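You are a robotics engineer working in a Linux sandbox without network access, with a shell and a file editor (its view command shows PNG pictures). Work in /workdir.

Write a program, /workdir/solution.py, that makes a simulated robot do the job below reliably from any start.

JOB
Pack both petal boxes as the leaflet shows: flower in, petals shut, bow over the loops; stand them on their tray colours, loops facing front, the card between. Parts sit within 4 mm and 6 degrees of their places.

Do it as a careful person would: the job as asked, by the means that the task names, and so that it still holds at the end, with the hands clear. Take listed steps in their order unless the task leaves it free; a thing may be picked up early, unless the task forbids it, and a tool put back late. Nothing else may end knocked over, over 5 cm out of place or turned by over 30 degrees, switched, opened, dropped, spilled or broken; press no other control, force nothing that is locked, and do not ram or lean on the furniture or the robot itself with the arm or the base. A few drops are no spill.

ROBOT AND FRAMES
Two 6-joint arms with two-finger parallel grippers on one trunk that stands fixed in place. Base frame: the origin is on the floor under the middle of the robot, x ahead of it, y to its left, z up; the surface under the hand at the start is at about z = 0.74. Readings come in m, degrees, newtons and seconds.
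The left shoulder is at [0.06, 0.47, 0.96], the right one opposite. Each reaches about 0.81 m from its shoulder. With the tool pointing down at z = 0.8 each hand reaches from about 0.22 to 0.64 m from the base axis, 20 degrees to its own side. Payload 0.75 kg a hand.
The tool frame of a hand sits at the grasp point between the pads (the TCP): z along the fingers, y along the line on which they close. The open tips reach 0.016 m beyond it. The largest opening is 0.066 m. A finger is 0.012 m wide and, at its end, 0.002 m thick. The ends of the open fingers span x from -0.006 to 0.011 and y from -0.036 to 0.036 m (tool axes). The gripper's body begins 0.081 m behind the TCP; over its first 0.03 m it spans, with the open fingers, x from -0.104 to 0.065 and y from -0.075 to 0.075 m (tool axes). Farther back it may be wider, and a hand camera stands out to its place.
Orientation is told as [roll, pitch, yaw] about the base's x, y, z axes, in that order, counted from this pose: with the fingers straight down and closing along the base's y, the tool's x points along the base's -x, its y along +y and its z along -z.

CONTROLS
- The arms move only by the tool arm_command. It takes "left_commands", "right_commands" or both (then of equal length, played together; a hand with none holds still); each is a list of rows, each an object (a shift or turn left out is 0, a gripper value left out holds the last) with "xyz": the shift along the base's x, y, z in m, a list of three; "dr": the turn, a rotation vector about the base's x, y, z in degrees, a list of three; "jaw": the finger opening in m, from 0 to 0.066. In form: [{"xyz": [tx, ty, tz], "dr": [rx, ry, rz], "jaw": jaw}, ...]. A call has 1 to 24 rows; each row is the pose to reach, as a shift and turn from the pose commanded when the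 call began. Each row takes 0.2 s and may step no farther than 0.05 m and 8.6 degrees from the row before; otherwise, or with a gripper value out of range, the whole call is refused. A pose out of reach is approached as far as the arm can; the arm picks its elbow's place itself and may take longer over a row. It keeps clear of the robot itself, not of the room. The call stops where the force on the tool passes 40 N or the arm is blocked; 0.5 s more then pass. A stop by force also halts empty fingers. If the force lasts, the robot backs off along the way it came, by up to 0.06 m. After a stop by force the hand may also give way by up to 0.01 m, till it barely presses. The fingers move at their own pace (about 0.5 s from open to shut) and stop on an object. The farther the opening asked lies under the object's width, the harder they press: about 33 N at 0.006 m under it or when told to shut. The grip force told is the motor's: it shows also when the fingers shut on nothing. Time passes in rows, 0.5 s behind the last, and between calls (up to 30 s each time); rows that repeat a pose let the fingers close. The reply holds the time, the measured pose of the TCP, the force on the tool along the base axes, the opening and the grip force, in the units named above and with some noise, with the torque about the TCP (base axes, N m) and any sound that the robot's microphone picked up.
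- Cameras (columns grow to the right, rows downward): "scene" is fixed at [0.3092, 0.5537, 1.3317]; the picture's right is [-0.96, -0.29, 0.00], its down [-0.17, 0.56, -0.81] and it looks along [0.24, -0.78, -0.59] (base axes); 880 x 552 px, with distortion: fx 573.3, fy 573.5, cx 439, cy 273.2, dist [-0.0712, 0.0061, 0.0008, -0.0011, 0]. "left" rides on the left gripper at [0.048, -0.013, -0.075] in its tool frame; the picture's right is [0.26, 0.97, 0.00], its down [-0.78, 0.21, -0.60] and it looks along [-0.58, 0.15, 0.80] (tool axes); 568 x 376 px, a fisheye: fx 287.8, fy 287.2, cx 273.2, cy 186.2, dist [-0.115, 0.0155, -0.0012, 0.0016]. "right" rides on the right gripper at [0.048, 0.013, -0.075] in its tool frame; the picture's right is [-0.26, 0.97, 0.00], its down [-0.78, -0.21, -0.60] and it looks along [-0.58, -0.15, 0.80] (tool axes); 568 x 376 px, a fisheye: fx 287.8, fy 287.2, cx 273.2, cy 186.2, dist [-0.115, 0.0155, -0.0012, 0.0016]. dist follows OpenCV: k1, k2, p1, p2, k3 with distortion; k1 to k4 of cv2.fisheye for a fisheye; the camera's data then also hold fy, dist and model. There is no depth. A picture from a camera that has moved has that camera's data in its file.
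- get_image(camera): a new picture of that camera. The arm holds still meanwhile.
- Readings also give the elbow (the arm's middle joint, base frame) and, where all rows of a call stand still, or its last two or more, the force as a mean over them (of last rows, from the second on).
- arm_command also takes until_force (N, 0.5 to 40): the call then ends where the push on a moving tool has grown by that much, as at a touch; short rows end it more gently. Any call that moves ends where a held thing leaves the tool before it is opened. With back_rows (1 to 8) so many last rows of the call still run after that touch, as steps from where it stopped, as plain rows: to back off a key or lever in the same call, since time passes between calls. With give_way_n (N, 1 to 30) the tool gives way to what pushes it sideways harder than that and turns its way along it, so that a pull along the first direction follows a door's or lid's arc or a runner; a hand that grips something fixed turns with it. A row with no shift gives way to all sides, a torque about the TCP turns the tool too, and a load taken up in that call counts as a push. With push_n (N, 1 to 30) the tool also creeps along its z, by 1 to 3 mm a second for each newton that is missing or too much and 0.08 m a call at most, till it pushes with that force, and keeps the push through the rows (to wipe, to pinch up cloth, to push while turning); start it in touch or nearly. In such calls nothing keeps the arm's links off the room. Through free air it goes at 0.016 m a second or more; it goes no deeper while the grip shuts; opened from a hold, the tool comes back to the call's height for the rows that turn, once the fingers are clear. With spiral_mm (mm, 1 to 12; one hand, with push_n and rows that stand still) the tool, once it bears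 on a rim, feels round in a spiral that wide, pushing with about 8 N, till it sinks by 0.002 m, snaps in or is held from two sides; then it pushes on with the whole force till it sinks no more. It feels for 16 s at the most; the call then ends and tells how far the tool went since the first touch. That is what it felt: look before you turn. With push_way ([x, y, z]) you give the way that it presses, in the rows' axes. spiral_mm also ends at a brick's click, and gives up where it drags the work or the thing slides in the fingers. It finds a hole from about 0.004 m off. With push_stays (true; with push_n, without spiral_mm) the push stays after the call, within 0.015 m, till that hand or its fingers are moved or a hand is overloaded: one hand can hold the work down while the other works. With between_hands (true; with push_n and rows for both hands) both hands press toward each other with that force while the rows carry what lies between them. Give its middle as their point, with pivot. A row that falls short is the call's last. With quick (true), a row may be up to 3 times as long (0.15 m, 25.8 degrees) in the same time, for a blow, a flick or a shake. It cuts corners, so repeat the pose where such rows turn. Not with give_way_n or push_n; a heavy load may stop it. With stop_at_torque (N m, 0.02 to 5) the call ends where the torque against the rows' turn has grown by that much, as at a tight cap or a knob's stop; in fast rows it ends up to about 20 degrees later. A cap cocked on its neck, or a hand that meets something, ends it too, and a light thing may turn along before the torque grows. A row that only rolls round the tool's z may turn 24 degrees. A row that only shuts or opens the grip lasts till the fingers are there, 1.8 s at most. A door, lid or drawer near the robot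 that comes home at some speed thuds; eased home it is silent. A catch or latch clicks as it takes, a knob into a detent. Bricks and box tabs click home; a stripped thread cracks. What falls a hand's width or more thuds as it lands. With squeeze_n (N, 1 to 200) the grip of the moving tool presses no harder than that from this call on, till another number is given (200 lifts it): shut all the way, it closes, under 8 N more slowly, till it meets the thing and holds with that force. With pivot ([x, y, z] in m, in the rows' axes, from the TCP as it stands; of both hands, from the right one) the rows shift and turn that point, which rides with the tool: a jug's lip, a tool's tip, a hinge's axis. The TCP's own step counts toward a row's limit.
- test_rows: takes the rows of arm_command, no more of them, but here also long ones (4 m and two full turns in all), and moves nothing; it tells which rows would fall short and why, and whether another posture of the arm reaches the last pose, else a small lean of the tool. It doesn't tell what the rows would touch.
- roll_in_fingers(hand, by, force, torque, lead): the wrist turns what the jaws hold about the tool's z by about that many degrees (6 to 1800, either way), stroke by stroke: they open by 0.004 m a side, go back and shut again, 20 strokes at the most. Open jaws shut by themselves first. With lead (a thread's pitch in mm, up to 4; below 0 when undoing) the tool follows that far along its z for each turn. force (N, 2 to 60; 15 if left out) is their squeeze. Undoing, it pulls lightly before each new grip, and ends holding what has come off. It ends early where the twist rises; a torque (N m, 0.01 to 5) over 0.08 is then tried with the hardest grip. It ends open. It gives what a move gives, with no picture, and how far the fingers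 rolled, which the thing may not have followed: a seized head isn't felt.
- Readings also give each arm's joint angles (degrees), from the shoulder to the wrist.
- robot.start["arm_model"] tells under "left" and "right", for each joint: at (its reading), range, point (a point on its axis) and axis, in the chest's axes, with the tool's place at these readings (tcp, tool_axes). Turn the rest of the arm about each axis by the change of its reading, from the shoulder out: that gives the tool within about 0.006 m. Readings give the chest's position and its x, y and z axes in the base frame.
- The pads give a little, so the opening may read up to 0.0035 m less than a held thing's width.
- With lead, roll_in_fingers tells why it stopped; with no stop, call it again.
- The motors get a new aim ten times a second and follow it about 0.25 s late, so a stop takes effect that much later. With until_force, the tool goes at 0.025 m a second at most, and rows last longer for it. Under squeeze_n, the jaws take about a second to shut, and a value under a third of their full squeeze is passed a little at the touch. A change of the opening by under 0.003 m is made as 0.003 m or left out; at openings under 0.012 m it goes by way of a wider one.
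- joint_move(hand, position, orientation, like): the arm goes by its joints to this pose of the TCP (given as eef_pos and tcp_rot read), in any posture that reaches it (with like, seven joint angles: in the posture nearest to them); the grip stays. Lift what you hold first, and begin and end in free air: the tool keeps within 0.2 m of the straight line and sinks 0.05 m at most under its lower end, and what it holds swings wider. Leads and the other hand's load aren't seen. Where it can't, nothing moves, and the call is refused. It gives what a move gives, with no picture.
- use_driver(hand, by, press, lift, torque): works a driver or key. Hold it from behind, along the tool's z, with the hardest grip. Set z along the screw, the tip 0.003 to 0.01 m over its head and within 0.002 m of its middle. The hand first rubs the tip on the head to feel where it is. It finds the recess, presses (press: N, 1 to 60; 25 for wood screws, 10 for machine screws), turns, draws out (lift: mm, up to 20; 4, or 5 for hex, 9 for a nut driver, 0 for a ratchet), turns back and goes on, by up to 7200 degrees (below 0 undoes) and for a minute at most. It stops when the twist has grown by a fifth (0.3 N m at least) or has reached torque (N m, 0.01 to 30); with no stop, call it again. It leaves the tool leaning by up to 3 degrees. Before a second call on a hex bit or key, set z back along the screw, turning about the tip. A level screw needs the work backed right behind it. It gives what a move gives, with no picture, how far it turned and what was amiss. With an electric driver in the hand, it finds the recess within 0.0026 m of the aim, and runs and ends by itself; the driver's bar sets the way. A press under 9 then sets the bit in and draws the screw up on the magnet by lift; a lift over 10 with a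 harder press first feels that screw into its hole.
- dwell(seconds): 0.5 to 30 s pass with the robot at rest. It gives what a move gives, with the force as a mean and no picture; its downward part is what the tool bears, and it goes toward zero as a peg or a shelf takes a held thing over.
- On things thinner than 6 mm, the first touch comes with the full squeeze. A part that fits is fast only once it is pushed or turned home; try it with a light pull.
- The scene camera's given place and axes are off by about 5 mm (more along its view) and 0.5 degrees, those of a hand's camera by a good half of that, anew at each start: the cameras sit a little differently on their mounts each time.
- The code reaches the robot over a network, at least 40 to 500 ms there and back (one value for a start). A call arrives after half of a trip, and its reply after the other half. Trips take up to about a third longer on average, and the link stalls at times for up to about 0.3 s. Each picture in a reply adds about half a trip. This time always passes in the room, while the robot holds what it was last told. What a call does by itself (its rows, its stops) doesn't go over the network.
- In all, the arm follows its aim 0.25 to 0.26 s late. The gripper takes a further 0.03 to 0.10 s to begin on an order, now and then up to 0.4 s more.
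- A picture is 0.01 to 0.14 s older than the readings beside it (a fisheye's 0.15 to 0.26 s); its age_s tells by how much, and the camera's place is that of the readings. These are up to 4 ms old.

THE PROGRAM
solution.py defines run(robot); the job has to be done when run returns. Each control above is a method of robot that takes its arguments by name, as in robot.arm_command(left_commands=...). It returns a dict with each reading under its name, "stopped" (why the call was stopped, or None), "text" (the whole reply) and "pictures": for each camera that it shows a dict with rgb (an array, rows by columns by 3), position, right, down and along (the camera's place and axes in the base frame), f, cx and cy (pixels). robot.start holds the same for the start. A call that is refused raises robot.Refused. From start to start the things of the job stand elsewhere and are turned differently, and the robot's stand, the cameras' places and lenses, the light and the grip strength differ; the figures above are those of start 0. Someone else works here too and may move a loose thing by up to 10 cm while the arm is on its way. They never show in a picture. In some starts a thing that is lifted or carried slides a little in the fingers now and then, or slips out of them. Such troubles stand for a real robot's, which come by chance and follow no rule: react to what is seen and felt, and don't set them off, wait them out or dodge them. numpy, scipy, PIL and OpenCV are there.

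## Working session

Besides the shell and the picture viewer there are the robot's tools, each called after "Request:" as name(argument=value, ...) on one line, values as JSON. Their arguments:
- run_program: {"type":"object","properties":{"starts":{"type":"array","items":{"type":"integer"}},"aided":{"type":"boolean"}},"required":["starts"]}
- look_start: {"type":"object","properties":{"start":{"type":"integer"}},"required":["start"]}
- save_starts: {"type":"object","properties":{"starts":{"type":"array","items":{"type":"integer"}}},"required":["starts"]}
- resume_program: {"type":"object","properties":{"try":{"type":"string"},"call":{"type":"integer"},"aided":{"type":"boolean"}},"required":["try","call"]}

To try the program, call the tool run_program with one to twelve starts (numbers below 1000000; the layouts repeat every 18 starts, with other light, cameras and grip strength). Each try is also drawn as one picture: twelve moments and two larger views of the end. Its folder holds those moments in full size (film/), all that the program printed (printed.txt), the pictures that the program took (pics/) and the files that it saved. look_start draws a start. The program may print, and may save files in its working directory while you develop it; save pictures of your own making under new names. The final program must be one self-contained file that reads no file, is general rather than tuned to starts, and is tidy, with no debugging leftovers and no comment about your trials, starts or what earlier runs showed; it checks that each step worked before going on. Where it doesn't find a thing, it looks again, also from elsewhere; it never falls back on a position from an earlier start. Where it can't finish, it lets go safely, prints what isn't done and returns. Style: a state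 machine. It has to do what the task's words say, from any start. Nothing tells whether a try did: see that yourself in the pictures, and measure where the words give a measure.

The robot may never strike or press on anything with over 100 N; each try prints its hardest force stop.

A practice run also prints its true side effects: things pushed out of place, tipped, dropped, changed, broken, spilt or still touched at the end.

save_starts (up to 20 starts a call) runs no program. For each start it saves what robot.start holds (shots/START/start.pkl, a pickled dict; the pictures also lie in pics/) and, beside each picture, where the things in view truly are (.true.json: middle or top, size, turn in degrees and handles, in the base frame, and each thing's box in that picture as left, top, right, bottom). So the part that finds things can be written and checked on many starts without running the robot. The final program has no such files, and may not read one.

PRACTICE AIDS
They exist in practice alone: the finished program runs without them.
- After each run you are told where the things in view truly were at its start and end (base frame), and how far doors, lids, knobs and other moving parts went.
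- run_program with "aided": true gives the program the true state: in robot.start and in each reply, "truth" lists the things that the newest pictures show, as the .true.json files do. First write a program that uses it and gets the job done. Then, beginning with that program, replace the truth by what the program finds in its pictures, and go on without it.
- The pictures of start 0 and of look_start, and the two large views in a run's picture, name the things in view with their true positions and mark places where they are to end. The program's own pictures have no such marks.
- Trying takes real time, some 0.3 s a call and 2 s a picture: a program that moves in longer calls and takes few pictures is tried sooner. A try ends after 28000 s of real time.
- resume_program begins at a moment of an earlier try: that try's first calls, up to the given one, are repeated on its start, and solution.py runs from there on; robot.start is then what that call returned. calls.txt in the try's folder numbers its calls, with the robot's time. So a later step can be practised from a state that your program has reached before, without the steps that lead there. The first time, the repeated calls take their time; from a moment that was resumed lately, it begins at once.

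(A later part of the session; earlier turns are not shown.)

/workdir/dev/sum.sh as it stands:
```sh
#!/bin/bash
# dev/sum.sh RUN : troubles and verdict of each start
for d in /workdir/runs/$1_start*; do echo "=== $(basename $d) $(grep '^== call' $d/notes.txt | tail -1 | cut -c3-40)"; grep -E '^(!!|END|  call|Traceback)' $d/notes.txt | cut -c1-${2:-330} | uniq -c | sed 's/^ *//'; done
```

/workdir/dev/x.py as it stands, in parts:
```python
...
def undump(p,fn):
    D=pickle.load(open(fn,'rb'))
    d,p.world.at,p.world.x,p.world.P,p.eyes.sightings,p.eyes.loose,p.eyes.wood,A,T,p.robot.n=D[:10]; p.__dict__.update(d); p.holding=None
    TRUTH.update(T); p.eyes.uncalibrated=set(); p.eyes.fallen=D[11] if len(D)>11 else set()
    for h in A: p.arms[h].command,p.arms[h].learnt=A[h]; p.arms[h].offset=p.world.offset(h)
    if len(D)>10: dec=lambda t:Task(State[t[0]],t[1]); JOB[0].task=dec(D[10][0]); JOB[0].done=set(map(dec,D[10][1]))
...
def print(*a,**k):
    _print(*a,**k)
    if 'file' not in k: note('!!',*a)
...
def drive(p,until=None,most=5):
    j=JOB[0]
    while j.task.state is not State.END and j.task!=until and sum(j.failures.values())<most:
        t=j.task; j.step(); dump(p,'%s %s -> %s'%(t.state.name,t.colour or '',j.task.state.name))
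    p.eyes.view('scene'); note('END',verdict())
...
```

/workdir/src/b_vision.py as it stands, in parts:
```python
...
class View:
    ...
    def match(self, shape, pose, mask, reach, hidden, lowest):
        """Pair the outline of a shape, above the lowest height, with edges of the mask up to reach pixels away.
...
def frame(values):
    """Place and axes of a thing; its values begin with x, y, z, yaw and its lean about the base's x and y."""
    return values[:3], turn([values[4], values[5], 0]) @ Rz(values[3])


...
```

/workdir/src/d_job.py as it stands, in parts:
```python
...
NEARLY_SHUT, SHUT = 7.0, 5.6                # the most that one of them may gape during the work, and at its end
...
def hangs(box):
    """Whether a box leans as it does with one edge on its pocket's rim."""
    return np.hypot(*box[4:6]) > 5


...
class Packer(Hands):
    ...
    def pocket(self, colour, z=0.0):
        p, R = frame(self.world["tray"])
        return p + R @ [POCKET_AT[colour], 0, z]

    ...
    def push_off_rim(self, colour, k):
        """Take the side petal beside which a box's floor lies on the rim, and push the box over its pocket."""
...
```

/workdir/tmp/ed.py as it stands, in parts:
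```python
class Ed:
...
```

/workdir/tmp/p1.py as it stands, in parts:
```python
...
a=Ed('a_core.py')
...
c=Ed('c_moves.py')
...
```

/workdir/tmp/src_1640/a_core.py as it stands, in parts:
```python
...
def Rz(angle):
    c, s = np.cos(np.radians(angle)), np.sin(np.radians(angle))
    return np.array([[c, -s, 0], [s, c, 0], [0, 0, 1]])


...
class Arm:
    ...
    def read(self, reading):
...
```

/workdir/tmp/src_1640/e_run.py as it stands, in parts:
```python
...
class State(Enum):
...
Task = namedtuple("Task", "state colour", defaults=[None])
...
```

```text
truly, at the start (base frame, m): wooden favour tray middle [0.492, -0.032, 0.749], turned -88.0 degrees; green favour box middle [0.292, 0.112, 0.74], turned 114.0 degrees; yellow wax rose middle [0.465, 0.148, 0.755], turned 100.0 degrees; ribbon bow middle [0.297, 0.232, 0.746], turned -26.0 degrees; pink favour box middle [0.36, -0.079, 0.74], turned -93.0 degrees; purple wax peony middle [0.218, -0.264, 0.75], turned 77.0 degrees; ribbon bow middle [0.267, -0.403, 0.746], turned 141.0 degrees; greeting card middle [0.415, -0.261, 0.773], turned -78.0 degrees; green box front loop petal middle [0.315, 0.06, 0.757], turned to 72.1 degrees (shut 0.0, open 70.0); pink box front loop petal middle [0.363, -0.022, 0.757], turned to 72.1 degrees (shut 0.0, open 70.0); green box right petal middle [0.338, 0.133, 0.752], turned to 72.2 degrees (shut 0.0, open 70.0); green box left petal middle [0.246, 0.091, 0.752], turned to 72.2 degrees (shut 0.0, open 70.0); pink box right petal middle [0.309, -0.076, 0.752], turned to 72.2 degrees (shut 0.0, open 70.0); green box back loop petal middle [0.269, 0.164, 0.757], turned to 72.1 degrees (shut 0.0, open 70.0); pink box left petal middle [0.41, -0.082, 0.752], turned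 to 72.2 degrees (shut 0.0, open 70.0); card holder middle [0.415, -0.261, 0.75], turned -78.0 degrees
truly, at the end (base frame, m): wooden favour tray middle [0.34, 0.0, 0.749], turned -90.0 degrees; green favour box middle [0.34, 0.09, 0.746], turned 4.0 degrees; ribbon bow middle [0.341, 0.09, 0.81], turned -176.0 degrees; pink favour box middle [0.341, -0.09, 0.746], turned 176.0 degrees; purple wax peony middle [0.339, -0.09, 0.757], turned 74.0 degrees; ribbon bow middle [0.34, -0.09, 0.81], turned -3.0 degrees; greeting card middle [0.34, 0.0, 0.771], turned -89.0 degrees; green wax tablet middle [0.359, 0.575, 0.785], turned -90.0 degrees; brass finial middle [0.239, 0.58, 0.755], turned -90.0 degrees; pink wax tablet middle [0.439, 0.575, 0.785], turned -90.0 degrees; yellow wax tablet middle [0.359, 0.655, 0.785], turned -90.0 degrees; tablet holder middle [0.399, 0.615, 0.75], turned -90.0 degrees; card holder middle [0.414, -0.261, 0.75], turned -78.0 degrees; blue wax tablet middle [0.439, 0.655, 0.785], turned -90.0 degrees; green box left petal middle [0.338, 0.116, 0.772], turned to 5.4 degrees (shut 0.0, open 70.0); pink box left petal middle [0.339, -0.117, 0.772], turned to 5.6 degrees (shut 0.0, open 70.0)
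truly, parts that move: green box front loop petal turns from 0 (shut) to 70 (open) degrees: 72.1 at the start, -0 to 72.1 on the way, -0 at the end; pink box front loop petal turns from 0 (shut) to 70 (open) degrees: 72.1 at the start, -0 to 72.1 on the way, -0 at the end; green box right petal turns from 0 (shut) to 70 (open) degrees: 72.2 at the start, -0 to 84 on the way, 5.1 at the end; green box left petal turns from 0 (shut) to 70 (open) degrees: 72.2 at the start, -0 to 72.7 on the way, 5.4 at the end; pink box right petal turns from 0 (shut) to 70 (open) degrees: 72.2 at the start, -0 to 84 on the way, 4.2 at the end; green box back loop petal turns from 0 (shut) to 70 (open) degrees: 72.1 at the start, -0 to 72.1 on the way, -0 at the end; pink box left petal turns from 0 (shut) to 70 (open) degrees: 72.2 at the start, -0 to 73.4 on the way, 5.6 at the end; pink box back loop petal turns from 0 (shut) to 70 (open) degrees: 72.1 at the start, -0 to 72.1 on the way, -0 at the end

start 289: the program ran to its end; ended at 603 s after 400 calls; force stops 0; side effects: none; picture: runs/086_start289/film.png
truly, at the start (base frame, m): wooden favour tray middle [0.492, -0.032, 0.749], turned -88.0 degrees; green favour box middle [0.292, 0.112, 0.74], turned 114.0 degrees; yellow wax rose middle [0.465, 0.148, 0.755], turned 100.0 degrees; ribbon bow middle [0.297, 0.232, 0.746], turned -26.0 degrees; pink favour box middle [0.36, -0.079, 0.74], turned -93.0 degrees; purple wax peony middle [0.218, -0.264, 0.75], turned 77.0 degrees; ribbon bow middle [0.267, -0.403, 0.746], turned 141.0 degrees; greeting card middle [0.415, -0.261, 0.773], turned -78.0 degrees; green box front loop petal middle [0.315, 0.06, 0.757], turned to 72.1 degrees (shut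 0.0, open 70.0); green box right petal middle [0.338, 0.133, 0.752], turned to 72.2 degrees (shut 0.0, open 70.0); card holder middle [0.415, -0.261, 0.75], turned -78.0 degrees; pink box front loop petal middle [0.363, -0.022, 0.757], turned to 72.1 degrees (shut 0.0, open 70.0); green box left petal middle [0.246, 0.091, 0.752], turned to 72.2 degrees (shut 0.0, open 70.0); green box back loop petal middle [0.269, 0.164, 0.757], turned to 72.1 degrees (shut 0.0, open 70.0); pink box back loop petal middle [0.357, -0.136, 0.757], turned to 72.1 degrees (shut 0.0, open 70.0); pink box right petal middle [0.309, -0.076, 0.752], turned to 72.2 degrees (shut 0.0, open 70.0)
truly, at the end (base frame, m): wooden favour tray middle [0.336, -0.004, 0.749], turned -89.0 degrees; green favour box middle [0.334, 0.086, 0.746], turned 5.0 degrees; yellow wax rose middle [0.335, 0.087, 0.762], turned -14.0 degrees; ribbon bow middle [0.335, 0.086, 0.81], turned -175.0 degrees; pink favour box middle [0.338, -0.094, 0.746], turned 177.0 degrees; purple wax peony middle [0.338, -0.092, 0.757], turned 103.0 degrees; ribbon bow middle [0.339, -0.093, 0.81], turned -3.0 degrees; greeting card middle [0.336, -0.004, 0.771], turned -88.0 degrees; green wax tablet middle [0.359, 0.575, 0.785], turned -90.0 degrees; pink wax tablet middle [0.439, 0.575, 0.785], turned -90.0 degrees; tablet holder middle [0.399, 0.615, 0.75], turned -90.0 degrees; card holder middle [0.414, -0.261, 0.75], turned -79.0 degrees; blue wax tablet middle [0.439, 0.655, 0.785], turned -90.0 degrees; pink box left petal middle [0.337, -0.12, 0.772], turned to 5.0 degrees (shut 0.0, open 70.0); green box left petal middle [0.332, 0.113, 0.772], turned to 5.0 degrees (shut 0.0, open 70.0); pink box back loop petal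 middle [0.317, -0.093, 0.779], turned to -0.0 degrees (shut 0.0, open 70.0)
truly, parts that move: green box front loop petal turns from 0 (shut) to 70 (open) degrees: 72.1 at the start, -0 to 72.1 on the way, -0 at the end; green box right petal turns from 0 (shut) to 70 (open) degrees: 72.2 at the start, -0 to 84 on the way, 4.8 at the end; pink box front loop petal turns from 0 (shut) to 70 (open) degrees: 72.1 at the start, -0 to 72.1 on the way, -0 at the end; green box left petal turns from 0 (shut) to 70 (open) degrees: 72.2 at the start, -0 to 72.7 on the way, 5 at the end; green box back loop petal turns from 0 (shut) to 70 (open) degrees: 72.1 at the start, -0 to 72.1 on the way, -0 at the end; pink box back loop petal turns from 0 (shut) to 70 (open) degrees: 72.1 at the start, -0 to 72.1 on the way, -0 at the end; pink box right petal turns from 0 (shut) to 70 (open) degrees: 72.2 at the start, -0 to 84 on the way, 4.8 at the end; pink box left petal turns from 0 (shut) to 70 (open) degrees: 72.2 at the start, -0 to 73.7 on the way, 5 at the end

start 248: the program ran to its end; ended at 766 s after 434 calls; force stops 0; side effects: none; picture: runs/086_start248/film.png
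truly, at the start (base frame, m): wooden favour tray middle [0.481, -0.052, 0.749], turned -82.0 degrees; green favour box middle [0.44, 0.15, 0.74], turned 31.0 degrees; yellow wax rose middle [0.611, 0.179, 0.755], turned 26.0 degrees; ribbon bow middle [0.244, 0.182, 0.746], turned -108.0 degrees; pink favour box middle [0.288, -0.013, 0.74], turned -28.0 degrees; purple wax peony middle [0.301, -0.204, 0.75], turned 71.0 degrees; ribbon bow middle [0.357, -0.399, 0.746], turned -147.0 degrees; greeting card middle [0.521, -0.344, 0.773], turned -87.0 degrees; pink box front loop petal middle [0.237, 0.014, 0.757], turned to 72.1 degrees (shut 0.0, open 70.0); pink box left petal middle [0.311, 0.032, 0.752], turned to 72.2 degrees (shut 0.0, open 70.0); card holder middle [0.521, -0.344, 0.75], turned -87.0 degrees; pink box back loop petal middle [0.338, -0.039, 0.757], turned to 72.1 degrees (shut 0.0, open 70.0); green box front loop petal middle [0.392, 0.12, 0.757], turned to 72.1 degrees (shut 0.0, open 70.0); pink box right petal middle [0.264, -0.057, 0.752], turned to 72.2 degrees (shut 0.0, open 70.0); green box left petal middle [0.414, 0.192, 0.752], turned to 72.2 degrees (shut 0.0, open 70.0); green box right petal middle [0.467, 0.107, 0.752], turned to 72.2 degrees (shut 0.0, open 70.0)
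truly, at the end (base frame, m): wooden favour tray middle [0.333, -0.004, 0.749], turned -90.0 degrees; green favour box middle [0.334, 0.086, 0.746], turned -176.0 degrees; yellow wax rose middle [0.333, 0.084, 0.762], turned -89.0 degrees; ribbon bow middle [0.335, 0.086, 0.81], turned -176.0 degrees; pink favour box middle [0.333, -0.093, 0.746], turned 176.0 degrees; purple wax peony middle [0.334, -0.094, 0.757], turned 126.0 degrees; ribbon bow middle [0.332, -0.093, 0.81], turned -4.0 degrees; greeting card middle [0.333, -0.004, 0.771], turned -89.0 degrees; green wax tablet middle [0.359, 0.575, 0.785], turned -90.0 degrees; brass finial middle [0.239, 0.58, 0.755], turned -90.0 degrees; pink wax tablet middle [0.439, 0.575, 0.785], turned -90.0 degrees; yellow wax tablet middle [0.359, 0.655, 0.785], turned -90.0 degrees; tablet holder middle [0.399, 0.615, 0.75], turned -90.0 degrees; blue wax tablet middle [0.439, 0.655, 0.785], turned -90.0 degrees; card holder middle [0.519, -0.344, 0.75], turned -88.0 degrees; pink box left petal middle [0.331, -0.12, 0.772], turned to 5.3 degrees (shut 0.0, open 70.0)
truly, parts that move: pink box front loop petal turns from 0 (shut) to 70 (open) degrees: 72.1 at the start, -0 to 72.1 on the way, -0 at the end; pink box left petal turns from 0 (shut) to 70 (open) degrees: 72.2 at the start, -0 to 73 on the way, 5.3 at the end; pink box back loop petal turns from 0 (shut) to 70 (open) degrees: 72.1 at the start, -0 to 72.1 on the way, -0 at the end; green box front loop petal turns from 0 (shut) to 70 (open) degrees: 72.1 at the start, -0 to 72.1 on the way, -0 at the end; pink box right petal turns from 0 (shut) to 70 (open) degrees: 72.2 at the start, -0 to 84 on the way, 4.6 at the end; green box left petal turns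 from 0 (shut) to 70 (open) degrees: 72.2 at the start, -0 to 84 on the way, 4.8 at the end; green box right petal turns from 0 (shut) to 70 (open) degrees: 72.2 at the start, -0 to 74.5 on the way, 5 at the end; green box back loop petal turns from 0 (shut) to 70 (open) degrees: 72.1 at the start, -0 to 72.1 on the way, -0 at the end
FLOWER: the peony is not where it was
```

```bash
cd /workdir; cp -r src tmp/src_1750; dev/sum.sh 086 300 | grep -v "Both boxes"; grep -h "WORK" runs/08[16]_start*/notes.txt | awk '{print $6}' | tr '\n' ' '; echo; grep -h "  G c" runs/086_start219/notes.txt | tail -6 | cut -c1-120; grep -E "^  c.* pink box|!!|==" runs/086_start264/notes.txt | sed -n '/FLOWER pink/,/SHUT/p' | cut -c1-200 | awk 'NR<60'
```

```text
=== 086_start212  call 406 t 633 real 931 FINISH  -> EN
1 END tray [0.333, -0.006] -90 | g [0, 0] z6 yaw 4 tilt 0 [-0.0, 4.6, -0.0, 5.4] fl [1, 0] z16 t0 bow [0, -1] z64 y0 t4 | p [0, -1] z6 yaw -4 tilt 0 [-0.0, 4.4, -0.0, 5.4] fl [0, 0] z11 t0 bow [0, -1] z64 y0 t4 | card [0, 0] z31 y1 t0
=== 086_start215  call 413 t 640 real 922 FINISH  -> EN
1 END tray [0.336, 0.001] -90 | g [0, 0] z6 yaw 4 tilt 0 [-0.0, 4.9, -0.0, 4.8] fl [0, 0] z16 t0 bow [0, -1] z64 y0 t4 | p [0, -1] z6 yaw -4 tilt 0 [-0.0, 5.1, -0.0, 4.7] fl [0, 1] z11 t0 bow [0, 2] z64 y0 t4 | card [0, 0] z31 y1 t0
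=== 086_start216  call 460 t 703 real 989 FINISH  -> EN
1 END tray [0.336, -0.001] -88 | g [0, 0] z6 yaw 4 tilt 0 [-0.0, 4.2, -0.0, 5.6] fl [0, 1] z16 t0 bow [0, 1] z64 y0 t4 | p [0, 0] z6 yaw -4 tilt 0 [-0.0, 4.8, -0.0, 5.0] fl [-3, 0] z11 t0 bow [0, -1] z64 y0 t3 | card [-1, 0] z31 y1 t0
=== 086_start219  call 401 t 721 real 989 FINISH  -> EN
1 END tray [0.335, -0.005] -90 | g [0, 0] z6 yaw 4 tilt 0 [-0.0, 5.1, -0.0, 6.0] fl [-1, 1] z16 t0 bow [0, 1] z64 y0 t4 | p [0, 1] z6 yaw -4 tilt 0 [-0.0, 4.7, -0.0, 5.0] fl [1, -1] z11 t0 bow [-1, -1] z64 y0 t4 | card [0, 0] z31 y1 t0
=== 086_start235  call 435 t 652 real 925 FINISH  -> EN
1 END tray [0.34, 0.0] -90 | g [0, 0] z6 yaw 4 tilt 0 [-0.0, 5.4, -0.0, 5.1] fl [-1, 1] z16 t0 bow [0, 1] z64 y0 t4 | p [0, 1] z6 yaw -4 tilt 0 [-0.0, 5.6, -0.0, 4.2] fl [0, -2] z11 t0 bow [0, -1] z64 y1 t4 | card [0, 0] z31 y1 t0
=== 086_start239  call 412 t 764 real 1030 FINISH  -> E
1 END tray [0.329, 0.001] -90 | g [0, 0] z6 yaw 4 tilt 0 [-0.0, 4.9, -0.0, 4.9] fl [1, 1] z16 t0 bow [0, -1] z64 y0 t4 | p [-1, 0] z6 yaw -4 tilt 0 [-0.0, 4.2, -0.0, 5.7] fl [1, 0] z11 t0 bow [0, -1] z64 y0 t4 | card [-1, 0] z31 y1 t0
=== 086_start248  call 433 t 765 real 1025 FINISH  -> E
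1 !! FLOWER: the peony is not where it was
1 END tray [0.333, -0.004] -90 | g [0, 1] z6 yaw 4 tilt 0 [-0.0, 4.8, -0.0, 5.0] fl [2, -1] z16 t0 bow [0, 1] z64 y0 t4 | p [-1, 0] z6 yaw -4 tilt 0 [-0.0, 5.3, -0.0, 4.6] fl [1, 1] z11 t0 bow [0, -1] z64 y0 t4 | card [0, 0] z31 y1 t0
=== 086_start249  call 438 t 787 real 1069 FINISH  -> E
1 END tray [0.339, -0.001] -90 | g [0, -1] z6 yaw 4 tilt 0 [-0.0, 4.8, -0.0, 4.8] fl [1, -1] z16 t0 bow [0, 2] z64 y0 t4 | p [0, 0] z6 yaw -4 tilt 0 [-0.0, 4.4, -0.0, 5.5] fl [-1, 0] z11 t0 bow [-1, -1] z64 y0 t4 | card [-1, 0] z31 y1 t0
=== 086_start264  call 489 t 846 real 1101 FINISH  -> E
1 !! SINK: the pink box does not sink into its pocket
1 END tray [0.336, -0.003] -91 | g [0, -1] z6 yaw 4 tilt 0 [-0.0, 5.3, -0.0, 4.5] fl [1, 0] z16 t0 bow [0, -2] z64 y0 t4 | p [0, 1] z6 yaw -4 tilt 0 [-0.0, 5.1, -0.0, 4.6] fl [1, 0] z11 t0 bow [0, 1] z64 y0 t4 | card [0, 0] z31 y2 t0
=== 086_start266  call 448 t 744 real 1003 FINISH  -> E
1 END tray [0.334, -0.004] -90 | g [0, 0] z6 yaw 4 tilt 0 [-0.0, 4.6, -0.0, 5.4] fl [1, 0] z16 t0 bow [1, -1] z64 y-1 t4 | p [0, -1] z6 yaw -4 tilt 0 [-0.0, 4.8, -0.0, 4.9] fl [0, 1] z11 t0 bow [0, 1] z64 y0 t3 | card [0, 0] z31 y1 t0
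=== 086_start289  call 399 t 603 real 904 FINISH  -> EN
1 END tray [0.336, -0.004] -89 | g [0, 0] z6 yaw 4 tilt 0 [-0.0, 5.0, -0.0, 4.8] fl [-1, 1] z16 t0 bow [0, 1] z64 y0 t4 | p [0, 0] z6 yaw -4 tilt 0 [-0.0, 5.0, -0.0, 4.8] fl [-2, 0] z11 t0 bow [-1, 1] z64 y0 t4 | card [0, 0] z31 y1 t0
=== 086_start298  call 413 t 780 real 1039 FINISH  -> E
1 END tray [0.335, -0.002] -90 | g [0, -1] z6 yaw 4 tilt 0 [-0.0, 4.9, -0.0, 4.8] fl [1, 1] z16 t0 bow [1, -1] z64 y0 t3 | p [0, 0] z6 yaw -4 tilt 0 [-0.0, 5.2, -0.0, 4.7] fl [0, 0] z11 t0 bow [0, -1] z64 y0 t4 | card [1, 0] z31 y1 t0
7.2 7.1 6.7 7.3 5.7 6.8 7.9 7.0 6.3 6.4 6.2 6.7 7.3 6.8 6.6 5.8 6.6 7.0 5.8 7.4 7.0 
  G c315 t576 g [4.4 5.1] true [-0.0, 4.6, -0.0, 5.3] yaw -176.0 -176.0 tray [0.336, -0.003] -90.0 hand [340.2  86.3 784
  G c317 t578 p [5.1 4.6] true [-0.0, 5.1, -0.0, 4.6] yaw 176.0 175.4 tray [0.336, -0.003] -90.0 hand [337.8 -93.9 785.6
  G c368 t669 g [6.4 6.9] true [-0.0, 6.3, -0.0, 7.1] yaw -176.0 -176.2 tray [0.335, -0.004] -90.0 hand [340.   86.8 784
  G c370 t671 p [6.7 6.2] true [-0.0, 6.5, -0.0, 6.1] yaw 177.0 176.6 tray [0.335, -0.004] -90.0 hand [339.4 -95.2 784.5
  G c385 t691 g [5.1 5.6] true [-0.0, 5.1, -0.0, 6.0] yaw -176.0 -175.6 tray [0.335, -0.005] -90.0 hand [339.6  86.4 784
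  G c387 t692 p [4.9 5. ] true [-0.0, 4.7, -0.0, 5.0] yaw 176.0 175.8 tray [0.335, -0.005] -90.0 hand [339.6 -95.4 784.4
== call 202 t 362 real 461 FLOWER pink -> SINK
  c205 r pink box: fit 100 sight 97 sur 1 [334.7 -90.7 759.4  88.8   0.3  -2.7  72.3  72.6  70.8  65.3] true [338 -94 757] yaw 89.0 tilt 2.0 [70.6, 72.6, 70.3, 65.4]
  c213 r pink box: fit 33 sight 100 sur 2 [331.6 -89.8 746.   88.9  -0.4  -0.3  10.1  17.4  16.4  14.1] true [339 -93 754] yaw 89.0 tilt 10.0 [12.7, 41.5, 22.4, 65.4]
  c213 r pink box: fit 36 sight 100 sur 4 [331.4 -89.9 748.8  88.8  -0.6   0.   10.8  30.9  25.1  22.3] true [339 -93 754] yaw 89.0 tilt 10.0 [12.7, 41.5, 22.4, 65.4]
  c213 r pink box: fit 21 sight 98 sur 1 [330.9 -90.  751.9  88.5  -0.3  -0.4  36.   42.8  39.5  38. ] true [339 -93 754] yaw 89.0 tilt 10.0 [12.7, 41.5, 22.4, 65.4]
  c213 r pink box: fit 40 sight 99 sur 5 [333.1 -90.3 754.7  87.6  -0.4  -0.6  55.   47.1  54.7  59.3] true [339 -93 754] yaw 89.0 tilt 10.0 [12.7, 41.5, 22.4, 65.4]
  c213 r pink box: fit 22 sight 99 sur 1 [331.  -90.5 756.   89.3  -0.2  -0.4  70.   71.7  68.9  66.9] true [339 -93 754] yaw 89.0 tilt 10.0 [12.7, 41.5, 22.4, 65.4]
  c213 r pink box: fit 31 sight 100 sur 3 [330.7 -90.6 751.5  88.6  -7.8   0.2   6.1  20.9  57.4  19.1] true [339 -93 754] yaw 89.0 tilt 10.0 [12.7, 41.5, 22.4, 65.4]
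  c213 r pink box: fit 94 sight 97 sur 14 [332.9 -90.7 753.6  88.8  -0.5  -9.3  13.   41.5  22.6  66.3] true [339 -93 754] yaw 89.0 tilt 10.0 [12.7, 41.5, 22.4, 65.4]
  c213 r pink box: fit 28 sight 95 sur 8 [327.4 -89.7 752.4  87.2   7.3  -2.1  58.   23.   18.1  18.8] true [339 -93 754] yaw 89.0 tilt 10.0 [12.7, 41.5, 22.4, 65.4]
  c213 r pink box: fit 49 sight 100 sur 2 [331.  -90.5 751.4  88.6   0.4   7.1  13.6  49.1  12.   26. ] true [339 -93 754] yaw 89.0 tilt 10.0 [12.7, 41.5, 22.4, 65.4]
  c226 r pink box: fit 97 sight 97 sur 1 [332.1 -90.4 754.7  88.9   0.1  -8.1  11.4  38.2  26.7  65.4] true [337 -93 754] yaw 89.0 tilt 8.0 [11.6, 38.2, 26.7, 65.7]
  c234 r pink box: fit 40 sight 100 sur 2 [329.8 -90.  746.1  89.1  -0.6  -0.6   9.2  19.2  15.4  17. ] true [336 -93 753] yaw 89.0 tilt 8.0 [12.1, 35.4, 22.7, 65.7]
  c234 r pink box: fit 40 sight 100 sur 4 [329.6 -90.1 749.2  89.1  -0.4   0.1  10.2  32.3  23.3  25. ] true [336 -93 753] yaw 89.0 tilt 8.0 [12.1, 35.4, 22.7, 65.7]
  c234 r pink box: fit 24 sight 98 sur 1 [329.7 -90.1 751.6  89.1  -0.2  -0.4  36.   39.3  39.2  40.5] true [336 -93 753] yaw 89.0 tilt 8.0 [12.1, 35.4, 22.7, 65.7]
  c234 r pink box: fit 39 sight 97 sur 4 [330.8 -90.2 754.9  87.8  -0.5  -0.5  55.   40.3  55.3  58.4] true [336 -93 753] yaw 89.0 tilt 8.0 [12.1, 35.4, 22.7, 65.7]
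  c234 r pink box: fit 31 sight 96 sur 2 [329.9 -90.7 756.5  89.5  -0.1  -0.6  70.   68.7  69.3  60.4] true [336 -93 753] yaw 89.0 tilt 8.0 [12.1, 35.4, 22.7, 65.7]
  c234 r pink box: fit 30 sight 100 sur 4 [328.8 -90.5 751.6  88.8  -8.    0.3   5.5  18.2  54.4  18.4] true [336 -93 753] yaw 89.0 tilt 8.0 [12.1, 35.4, 22.7, 65.7]
  c234 r pink box: fit 97 sight 97 sur 6 [330.6 -90.6 752.7  89.3  -0.3  -8.2  12.4  35.2  22.6  65.9] true [336 -93 753] yaw 89.0 tilt 8.0 [12.1, 35.4, 22.7, 65.7]
  c234 r pink box: fit 15 sight 95 sur 6 [328.8 -89.7 752.   87.5   7.4  -0.9  58.   31.8  17.5   6.3] true [336 -93 753] yaw 89.0 tilt 8.0 [12.1, 35.4, 22.7, 65.7]
  c234 r pink box: fit 44 sight 100 sur 4 [330.9 -90.1 751.1  88.8   0.2   7.4  11.5  49.2  22.9  23.2] true [336 -93 753] yaw 89.0 tilt 8.0 [12.1, 35.4, 22.7, 65.7]
  c242 r pink box: fit 38 sight 100 sur 2 [329.8 -89.8 746.1  89.1  -0.6  -0.6   9.2  19.7  14.9  17.6] true [336 -93 753] yaw 89.0 tilt 8.0 [12.6, 34.2, 22.1, 65.7]
  c242 r pink box: fit 41 sight 100 sur 4 [328.9 -89.9 748.9  89.6  -0.4   0.2  10.1  32.4  23.   27.3] true [336 -93 753] yaw 89.0 tilt 8.0 [12.6, 34.2, 22.1, 65.7]
  c242 r pink box: fit 22 sight 98 sur 1 [329.3 -89.9 751.5  89.3  -0.3  -0.3  36.   37.7  38.4  41.2] true [336 -93 753] yaw 89.0 tilt 8.0 [12.6, 34.2, 22.1, 65.7]
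  c242 r pink box: fit 31 sight 94 sur 0 [329.9 -90.5 755.3  89.1  -0.1  -0.4  55.   55.8  54.6  59.4] true [336 -93 753] yaw 89.0 tilt 8.0 [12.6, 34.2, 22.1, 65.7]
  c242 r pink box: fit 32 sight 98 sur 1 [329.5 -90.7 756.2  89.8   0.1  -0.5  70.   68.6  70.   60.2] true [336 -93 753] yaw 89.0 tilt 8.0 [12.6, 34.2, 22.1, 65.7]
  c242 r pink box: fit 27 sight 100 sur 4 [328.2 -90.5 751.7  88.7  -7.8  -0.1   5.5  16.1  56.8  18.1] true [336 -93 753] yaw 89.0 tilt 8.0 [12.6, 34.2, 22.1, 65.7]
  c242 r pink box: fit 96 sight 98 sur 4 [330.4 -90.5 752.4  89.5   0.   -7.9  12.8  34.2  21.9  65.6] true [336 -93 753] yaw 89.0 tilt 8.0 [12.6, 34.2, 22.1, 65.7]
  c242 r pink box: fit 17 sight 95 sur 5 [329.3 -89.5 752.2  88.1   7.3  -0.4  58.   24.7  17.    1.7] true [336 -93 753] yaw 89.0 tilt 8.0 [12.6, 34.2, 22.1, 65.7]
  c242 r pink box: fit 46 sight 100 sur 5 [331.2 -90.  751.   88.7   0.1   7.3  10.6  48.4  22.6  24.7] true [336 -93 753] yaw 89.0 tilt 8.0 [12.6, 34.2, 22.1, 65.7]
  c250 r pink box: fit 38 sight 100 sur 1 [329.5 -89.7 746.   88.9  -0.5  -0.3   9.3  18.3  14.7  16.3] true [336 -93 753] yaw 89.0 tilt 8.0 [12.6, 33.1, 22.1, 65.8]
  c250 r pink box: fit 47 sight 100 sur 6 [328.5 -90.1 748.6  90.1  -0.2  -0.4  11.6  37.1  22.7  27.9] true [336 -93 753] yaw 89.0 tilt 8.0 [12.6, 33.1, 22.1, 65.8]
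  c250 r pink box: fit 24 sight 97 sur 1 [330.3 -89.9 751.4  89.4  -0.2  -0.3  36.   39.2  36.9  41.3] true [336 -93 753] yaw 89.0 tilt 8.0 [12.6, 33.1, 22.1, 65.8]
  c250 r pink box: fit 30 sight 94 sur 0 [329.6 -90.4 755.1  89.2  -0.1  -0.3  55.   55.2  54.8  59.3] true [336 -93 753] yaw 89.0 tilt 8.0 [12.6, 33.1, 22.1, 65.8]
  c250 r pink box: fit 32 sight 98 sur 1 [329.1 -90.6 756.1  89.9   0.3  -0.3  70.   68.1  70.7  60.3] true [336 -93 753] yaw 89.0 tilt 8.0 [12.6, 33.1, 22.1, 65.8]
  c250 r pink box: fit 26 sight 100 sur 4 [327.9 -90.6 751.5  88.9  -7.9  -0.2   5.7  16.6  56.6  17.9] true [336 -93 753] yaw 89.0 tilt 8.0 [12.6, 33.1, 22.1, 65.8]
  c250 r pink box: fit 96 sight 98 sur 4 [330.  -90.4 752.2  89.5  -0.1  -7.7  12.7  33.   21.9  65.6] true [336 -93 753] yaw 89.0 tilt 8.0 [12.6, 33.1, 22.1, 65.8]
  c250 r pink box: fit 20 sight 95 sur 8 [329.  -89.4 752.1  87.7   7.2  -0.6  58.   32.8  17.    2.2] true [336 -93 753] yaw 89.0 tilt 8.0 [12.6, 33.1, 22.1, 65.8]
  c250 r pink box: fit 45 sight 99 sur 4 [331.  -90.  751.1  89.1  -0.1   7.4  11.4  46.8  22.4  25.7] true [336 -93 753] yaw 89.0 tilt 8.0 [12.6, 33.1, 22.1, 65.8]
!! SINK: the pink box does not sink into its pocket
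== call 250 t 453 real 571 SINK pink -> RECOVER
== call 257 t 465 real 582 RECOVER  -> SURVEY
== call 258 t 465 real 584 SURVEY  -> CLEAR
== call 258 t 465 real 584 CLEAR  -> FETCH_TRAY
== call 258 t 465 real 584 FETCH_TRAY  -> SINK
  c261 r pink box: fit 97 sight 100 sur 0 [330.3 -90.3 752.1  89.5  -0.1  -7.7  13.   33.1  22.   65.8] true [336 -93 753] yaw 89.0 tilt 8.0 [12.6, 33.1, 22.1, 65.8]
  c269 r pink box: fit 39 sight 100 sur 2 [329.2 -89.8 745.9  89.3  -0.6  -0.1   9.4  18.   15.1  18.7] true [336 -92 753] yaw 89.0 tilt 8.0 [12.7, 32.7, 22.3, 65.8]
  c269 r pink box: fit 42 sight 100 sur 4 [328.5 -90.1 749.   89.8  -0.3  -0.6  10.5  31.7  23.2  25.4] true [336 -92 753] yaw 89.0 tilt 8.0 [12.7, 32.7, 22.3, 65.8]
  c269 r pink box: fit 24 sight 96 sur 1 [330.1 -90.1 751.5  89.5  -0.   -0.5  36.   38.8  37.2  42. ] true [336 -92 753] yaw 89.0 tilt 8.0 [12.7, 32.7, 22.3, 65.8]
  c269 r pink box: fit 32 sight 95 sur 0 [329.4 -90.6 755.2  89.4  -0.1  -0.3  55.   55.4  54.8  59.1] true [336 -92 753] yaw 89.0 tilt 8.0 [12.7, 32.7, 22.3, 65.8]
  c269 r pink box: fit 30 sight 98 sur 1 [329.1 -90.8 756.1  90.    0.1  -0.4  70.   68.6  70.   60.2] true [336 -92 753] yaw 89.0 tilt 8.0 [12.7, 32.7, 22.3, 65.8]
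  c269 r pink box: fit 28 sight 100 sur 4 [328.1 -90.8 751.7  88.9  -7.8  -0.2   6.1  17.6  58.2  18.2] true [336 -92 753] yaw 89.0 tilt 8.0 [12.7, 32.7, 22.3, 65.8]
  c269 r pink box: fit 97 sight 99 sur 4 [329.8 -90.6 752.2  89.7  -0.1  -7.6  12.7  32.6  22.1  65.5] true [336 -92 753] yaw 89.0 tilt 8.0 [12.7, 32.7, 22.3, 65.8]
  c269 r pink box: fit 18 sight 96 sur 5 [329.3 -88.5 751.9  88.3   7.2  -0.1  58.   26.   19.2  20.4] true [336 -92 753] yaw 89.0 tilt 8.0 [12.7, 32.7, 22.3, 65.8]
  c269 r pink box: fit 47 sight 99 sur 5 [331.1 -90.  751.   88.8   0.    7.4  10.6  47.7  22.9  24.9] true [336 -92 753] yaw 89.0 tilt 8.0 [12.7, 32.7, 22.3, 65.8]
  c277 r pink box: fit 39 sight 100 sur 2 [329.  -89.8 745.9  89.4  -0.6  -0.3   8.6  19.   15.1  17.9] true [335 -93 753] yaw 89.0 tilt 8.0 [12.0, 31.7, 22.8, 65.8]
  c277 r pink box: fit 51 sight 100 sur 6 [328.2 -90.3 748.9  89.9  -0.2  -1.1  10.8  35.1  23.3  27. ] true [335 -93 753] yaw 89.0 tilt 8.0 [12.0, 31.7, 22.8, 65.8]
  c277 r pink box: fit 26 sight 96 sur 1 [330.5 -90.  751.5  89.4  -0.1  -0.3  36.   38.8  36.7  41.7] true [335 -93 753] yaw 89.0 tilt 8.0 [12.0, 31.7, 22.8, 65.8]
  c277 r pink box: fit 31 sight 97 sur 0 [329.1 -90.5 755.2  89.4  -0.1  -0.3  55.   55.6  54.6  59.5] true [335 -93 753] yaw 89.0 tilt 8.0 [12.0, 31.7, 22.8, 65.8]
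```

```bash
cd /workdir && cat > tmp/g5.py <<'EOF'
import re,glob,numpy as np
E=[];F=[];C=[]
for f in sorted(glob.glob('/workdir/runs/0[6-8]*_start*/notes.txt')):
    rows=[];t=[];
    for l in open(f):
        m=re.match(r'  G c(\d+) t\d+ ([gp]) \[([^\]]*)\] true \[([^\]]*)\]',l)
        if m:
            g=np.array(m[3].split(),float)
            try: tr=np.array([float(x) for x in m[4].split(',')])[[1,3]]
            except: continue
            t.append((m[2],g,tr))
            if g.max()<6.3: E+= [(m[2]=='g',k,g[k],tr[k]-g[k],g.sum()) for k in (0,1)]
        elif l.startswith('== call'):
            if 'TIGHTEN  -> CHECK' in l and len(t)>=2: F.append((max(x[1].max() for x in t[-2:]),max(x[2].max() for x in t[-2:]))); C.append([max(a[1].max(),b[1].max()) for a,b in zip(t[::2],t[1::2])])
            t=[]
E=np.array(E); print(len(E),'err mean %.2f sd %.2f'%(E[:,3].mean(),E[:,3].std()),np.percentile(E[:,3],[0.5,5,50,95,99.5,100]))
for g in (0,1):
  for k in (0,1):
    s=E[(E[:,0]==g)&(E[:,1]==k)&(E[:,2]>5.0)]; print(g,k,len(s),'%.2f %.2f max %.2f'%(s[:,3].mean(),s[:,3].std(),s[:,3].max()))
F=np.array(F); print(len(F),'final true max',np.sort(F[:,1])[::-1][:25])
A=np.concatenate([c[1:] for c in C]); print('cycles',np.bincount([len(c) for c in C]),[(x,round((A<=x).mean(),2)) for x in (5.2,5.3,5.4,5.5,5.6)])
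print('sums',np.percentile(E[:,4],[5,25,50,75,95]))
EOF
python3 tmp/g5.py; grep -E "^  c.* pink box: fit (9|100)|!!|==" runs/086_start264/notes.txt | sed -n '/FETCH_TRAY  -> SINK/,/SHUT/p' | cut -c1-190; grep -E "tray: fit|SET_OUT pink" runs/086_start264/notes.txt | sed -n '/SET_OUT pink/q;p' | tail -2 | cut -c1-150; grep -E "pink box: fit" runs/086_start264/notes.txt | awk '{c=substr($1,2)+0; if(c>160&&c<206)print}' | cut -c1-190
```

```text
888 err mean 0.07 sd 0.19 [-0.4 -0.2  0.1  0.4  0.6  0.7]
0 0 133 0.11 0.20 max 0.60
0 1 100 0.04 0.18 max 0.50
1 0 106 -0.10 0.17 max 0.40
1 1 143 0.10 0.16 max 0.50
63 final true max [6.  5.8 5.8 5.7 5.7 5.7 5.7 5.7 5.7 5.7 5.6 5.6 5.6 5.6 5.6 5.6 5.6 5.5
 5.5 5.5 5.5 5.5 5.5 5.4 5.4]
cycles [ 0  0 42 12  4  3  1  1] [(5.2, np.float64(0.23)), (5.3, np.float64(0.35)), (5.4, np.float64(0.45)), (5.5, np.float64(0.53)), (5.6, np.float64(0.61))]
sums [ 9.4  9.7 10.  10.7 11.5]
== call 258 t 465 real 584 FETCH_TRAY  -> SINK
  c261 r pink box: fit 97 sight 100 sur 0 [330.3 -90.3 752.1  89.5  -0.1  -7.7  13.   33.1  22.   65.8] true [336 -93 753] yaw 89.0 tilt 8.0 [12.6, 33.1, 22.1, 65.8]
  c269 r pink box: fit 97 sight 99 sur 4 [329.8 -90.6 752.2  89.7  -0.1  -7.6  12.7  32.6  22.1  65.5] true [336 -92 753] yaw 89.0 tilt 8.0 [12.7, 32.7, 22.3, 65.8]
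  c277 r pink box: fit 96 sight 99 sur 3 [329.7 -90.5 752.1  89.5  -0.3  -7.5  11.9  31.6  22.6  65.6] true [335 -93 753] yaw 89.0 tilt 8.0 [12.0, 31.7, 22.8, 65.8]
  c285 r pink box: fit 96 sight 97 sur 3 [329.5 -90.5 751.9  89.6   0.1  -6.9  12.7  30.5  21.9  62.1] true [335 -92 753] yaw 89.0 tilt 7.0 [12.5, 30.5, 22.2, 62.2]
  c293 r pink box: fit 95 sight 97 sur 3 [328.8 -90.7 748.8  89.6   0.1  -0.1  12.2  30.8  22.4  11.7] true [334 -92 749] yaw 89.0 tilt 0.0 [11.7, 31.0, 22.9, 10.9]
== call 293 t 526 real 663 SINK pink -> SHUT
  c173 r tray: fit 100 sight 32 sur 0 [331.3  -0.6 740.1 -90.5  -0.1  -0. ] true [334  -3 749] yaw -91.0 tilt 0.0 
  c182 r tray: fit 25 sight 40 sur 0 [330.7  -0.7 740.1 -90.6  -0.1   0. ] true [334  -3 749] yaw -91.0 tilt 0.0 
  c166 r pink box: fit 99 sight 67 sur 0 [ 551.8 -374.8  740.    -0.5    0.    -0.    71.7   71.6   71.5   68.3] true [ 553 -376  740] yaw -1.0 tilt 0.0 [71.2, 72.7, 71.2, 67.8]
  c182 r pink box: fit 100 sight 69 sur 3 [333.2 -91.  759.9  88.9   0.2  -1.8  70.6  74.4  72.9  64.9] true [338 -94 757] yaw 89.0 tilt 2.0 [70.6, 72.6, 70.7, 65.4]
  c192 r pink box: fit 97 sight 86 sur 2 [334.2 -90.7 759.6  88.8   0.2  -2.5  71.7  73.9  71.2  65.8] true [338 -94 757] yaw 89.0 tilt 2.0 [70.6, 72.6, 70.7, 65.4]
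  c202 r pink box: fit 99 sight 93 sur 0 [334.1 -90.9 759.5  88.8   0.4  -2.6  71.7  73.9  70.5  66.4] true [338 -94 757] yaw 89.0 tilt 2.0 [70.6, 72.6, 70.3, 65.4]
  c205 r pink box: fit 100 sight 97 sur 1 [334.7 -90.7 759.4  88.8   0.3  -2.7  72.3  72.6  70.8  65.3] true [338 -94 757] yaw 89.0 tilt 2.0 [70.6, 72.6, 70.3, 65.4]
```

```bash
cd /workdir && cat > tmp/e.py <<'EOF'
exec(open('/workdir/tmp/ed.py').read())
e=Ed('d_job.py')
e('NEARLY_SHUT, SHUT = 7.0, 5.6                #','NEARLY_SHUT, SHUT = 7.0, 5.35               #')
e('limit + 0.03 * cycle','limit + 0.04 * cycle')
e('''        way = (self.pocket(colour) - self.world[name][:3]) * [1, 1, 0]
''','''        inward = Rz(self.world[name][3] + 90 * k + 180)[:, 0]
        way = inward * (max(0, (self.pocket(colour) - self.world[name][:3]) @ inward) + 0.0015)
''')
e('''            aside = (box[:3] - self.pocket(colour)) @ Rz(box[3])[:, 1]
            if hangs(box) and abs(aside) > 0.003:
                self.push_off_rim(colour, 1 if aside > 0 else 3)
''','''            rise = np.degrees(frame(box)[1][2, 1])
            if abs(rise) > 5:
                self.push_off_rim(colour, 1 if rise > 0 else 3)
''')
EOF
python3 tmp/e.py; grep -n "def petal_frame" -A6 src/b_vision.py; cat > dev/t5.py <<'EOF'
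def main(p):
    undump(p,'/workdir/runs/086_start264/s202.pkl'); drive(p,Task(State.BOW,'green'))
EOF
./mk.sh dev/t5.py
```

```text
239:def petal_frame(k, angle):
240-    """Origin and axes of a petal in its box; petals 0 and 2, on the box's x, carry the loops."""
241-    return Rz(90 * k) @ CREASE, Rz(90 * k) @ Ry(angle) @ np.diag([-1.0, 1, 1])
242-
243-
244-def box_shape(angles):
245-    petals = [placed(SIDE_PETAL if k % 2 else LOOP_PETAL, *petal_frame(k, angles[k])) for k in range(4)]
```

Request:
resume_program(try="086_start264", call=202, aided=true)

```text
start 264: the program ran to its end; ended at 528 s after 90 calls; force stops 0; side effects: none; picture: runs/087_start264/film.png
truly, at the start (base frame, m): wooden favour tray middle [0.491, -0.019, 0.749], turned -90.0 degrees; green favour box middle [0.314, 0.003, 0.74], turned -26.0 degrees; yellow wax rose middle [0.324, 0.128, 0.755], turned 6.0 degrees; ribbon bow middle [0.378, 0.411, 0.746], turned 145.0 degrees; pink favour box middle [0.369, -0.118, 0.74], turned -12.0 degrees; purple wax peony middle [0.613, -0.215, 0.75], turned 84.0 degrees; ribbon bow middle [0.326, -0.338, 0.746], turned -126.0 degrees; greeting card middle [0.461, -0.27, 0.773], turned -85.0 degrees; pink box right petal middle [0.359, -0.168, 0.752], turned to 72.2 degrees (shut 0.0, open 70.0); card holder middle [0.461, -0.27, 0.75], turned -85.0 degrees; pink box back loop petal middle [0.425, -0.13, 0.757], turned to 72.1 degrees (shut 0.0, open 70.0); pink box front loop petal middle [0.314, -0.107, 0.757], turned to 72.1 degrees (shut 0.0, open 70.0); pink box left petal middle [0.379, -0.069, 0.752], turned to 72.2 degrees (shut 0.0, open 70.0); green box front loop petal middle [0.263, 0.028,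 0.757], turned to 72.1 degrees (shut 0.0, open 70.0); green box right petal middle [0.292, -0.042, 0.752], turned to 72.2 degrees (shut 0.0, open 70.0); green box left petal middle [0.337, 0.048, 0.752], turned to 72.2 degrees (shut 0.0, open 70.0)
truly, at the end (base frame, m): wooden favour tray middle [0.313, -0.004, 0.749], turned -99.0 degrees; green favour box middle [0.327, 0.084, 0.746], turned -99.0 degrees; yellow wax rose middle [0.328, 0.085, 0.762], turned -3.0 degrees; ribbon bow middle [0.378, 0.411, 0.746], turned 145.0 degrees; pink favour box middle [0.319, -0.093, 0.757], turned 89.0 degrees; purple wax peony middle [0.31, -0.091, 0.766], turned 88.0 degrees; ribbon bow middle [0.326, -0.338, 0.746], turned -126.0 degrees; greeting card middle [0.461, -0.27, 0.773], turned -85.0 degrees; pink box front loop petal middle [0.314, -0.136, 0.787], turned to 39.7 degrees (shut 0.0, open 70.0); pink box back loop petal middle [0.316, -0.046, 0.784], turned to 45.3 degrees (shut 0.0, open 70.0); pink box right petal middle [0.369, -0.094, 0.773], turned to 78.3 degrees (shut 0.0, open 70.0); pink box left petal middle [0.268, -0.092, 0.762], turned to 68.8 degrees (shut 0.0, open 70.0); green box back loop petal middle [0.323, 0.061, 0.78], turned to 4.4 degrees (shut 0.0, open 70.0); green box left petal middle [0.358, 0.079, 0.772], turned to 15.9 degrees (shut 0.0, open 70.0); green box right petal middle [0.296, 0.089, 0.772], turned to 14.4 degrees (shut 0.0, open 70.0); green box front loop petal middle [0.331, 0.115, 0.78], turned to 16.5 degrees (shut 0.0, open 70.0)
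truly, parts that move: pink box right petal turns from 0 (shut) to 70 (open) degrees: 72.2 at the start, 31.5 to 84 on the way, 78.3 at the end; pink box back loop petal turns from 0 (shut) to 70 (open) degrees: 72.1 at the start, 8 to 72.1 on the way, 45.3 at the end; pink box front loop petal turns from 0 (shut) to 70 (open) degrees: 72.1 at the start, 17.2 to 72.1 on the way, 39.7 at the end; pink box left petal turns from 0 (shut) to 70 (open) degrees: 72.2 at the start, 22.5 to 72.9 on the way, 68.8 at the end; green box front loop petal turns from 0 (shut) to 70 (open) degrees: 72.1 at the start, 16.4 to 72.1 on the way, 16.5 at the end; green box right petal turns from 0 (shut) to 70 (open) degrees: 72.2 at the start, 14.4 to 73.4 on the way, 14.4 at the end; green box left petal turns from 0 (shut) to 70 (open) degrees: 72.2 at the start, 15.9 to 84 on the way, 15.9 at the end; green box back loop petal turns from 0 (shut) to 70 (open) degrees: 72.1 at the start, 4.4 to 72.1 on the way, 4.4 at the end
SINK: the pink box does not show on the tray
SINK: the pink box does not show on the tray
SINK: the pink box does not show on the tray
SINK: the pink box does not show on the tray
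SINK: the pink box does not show on the tray
```

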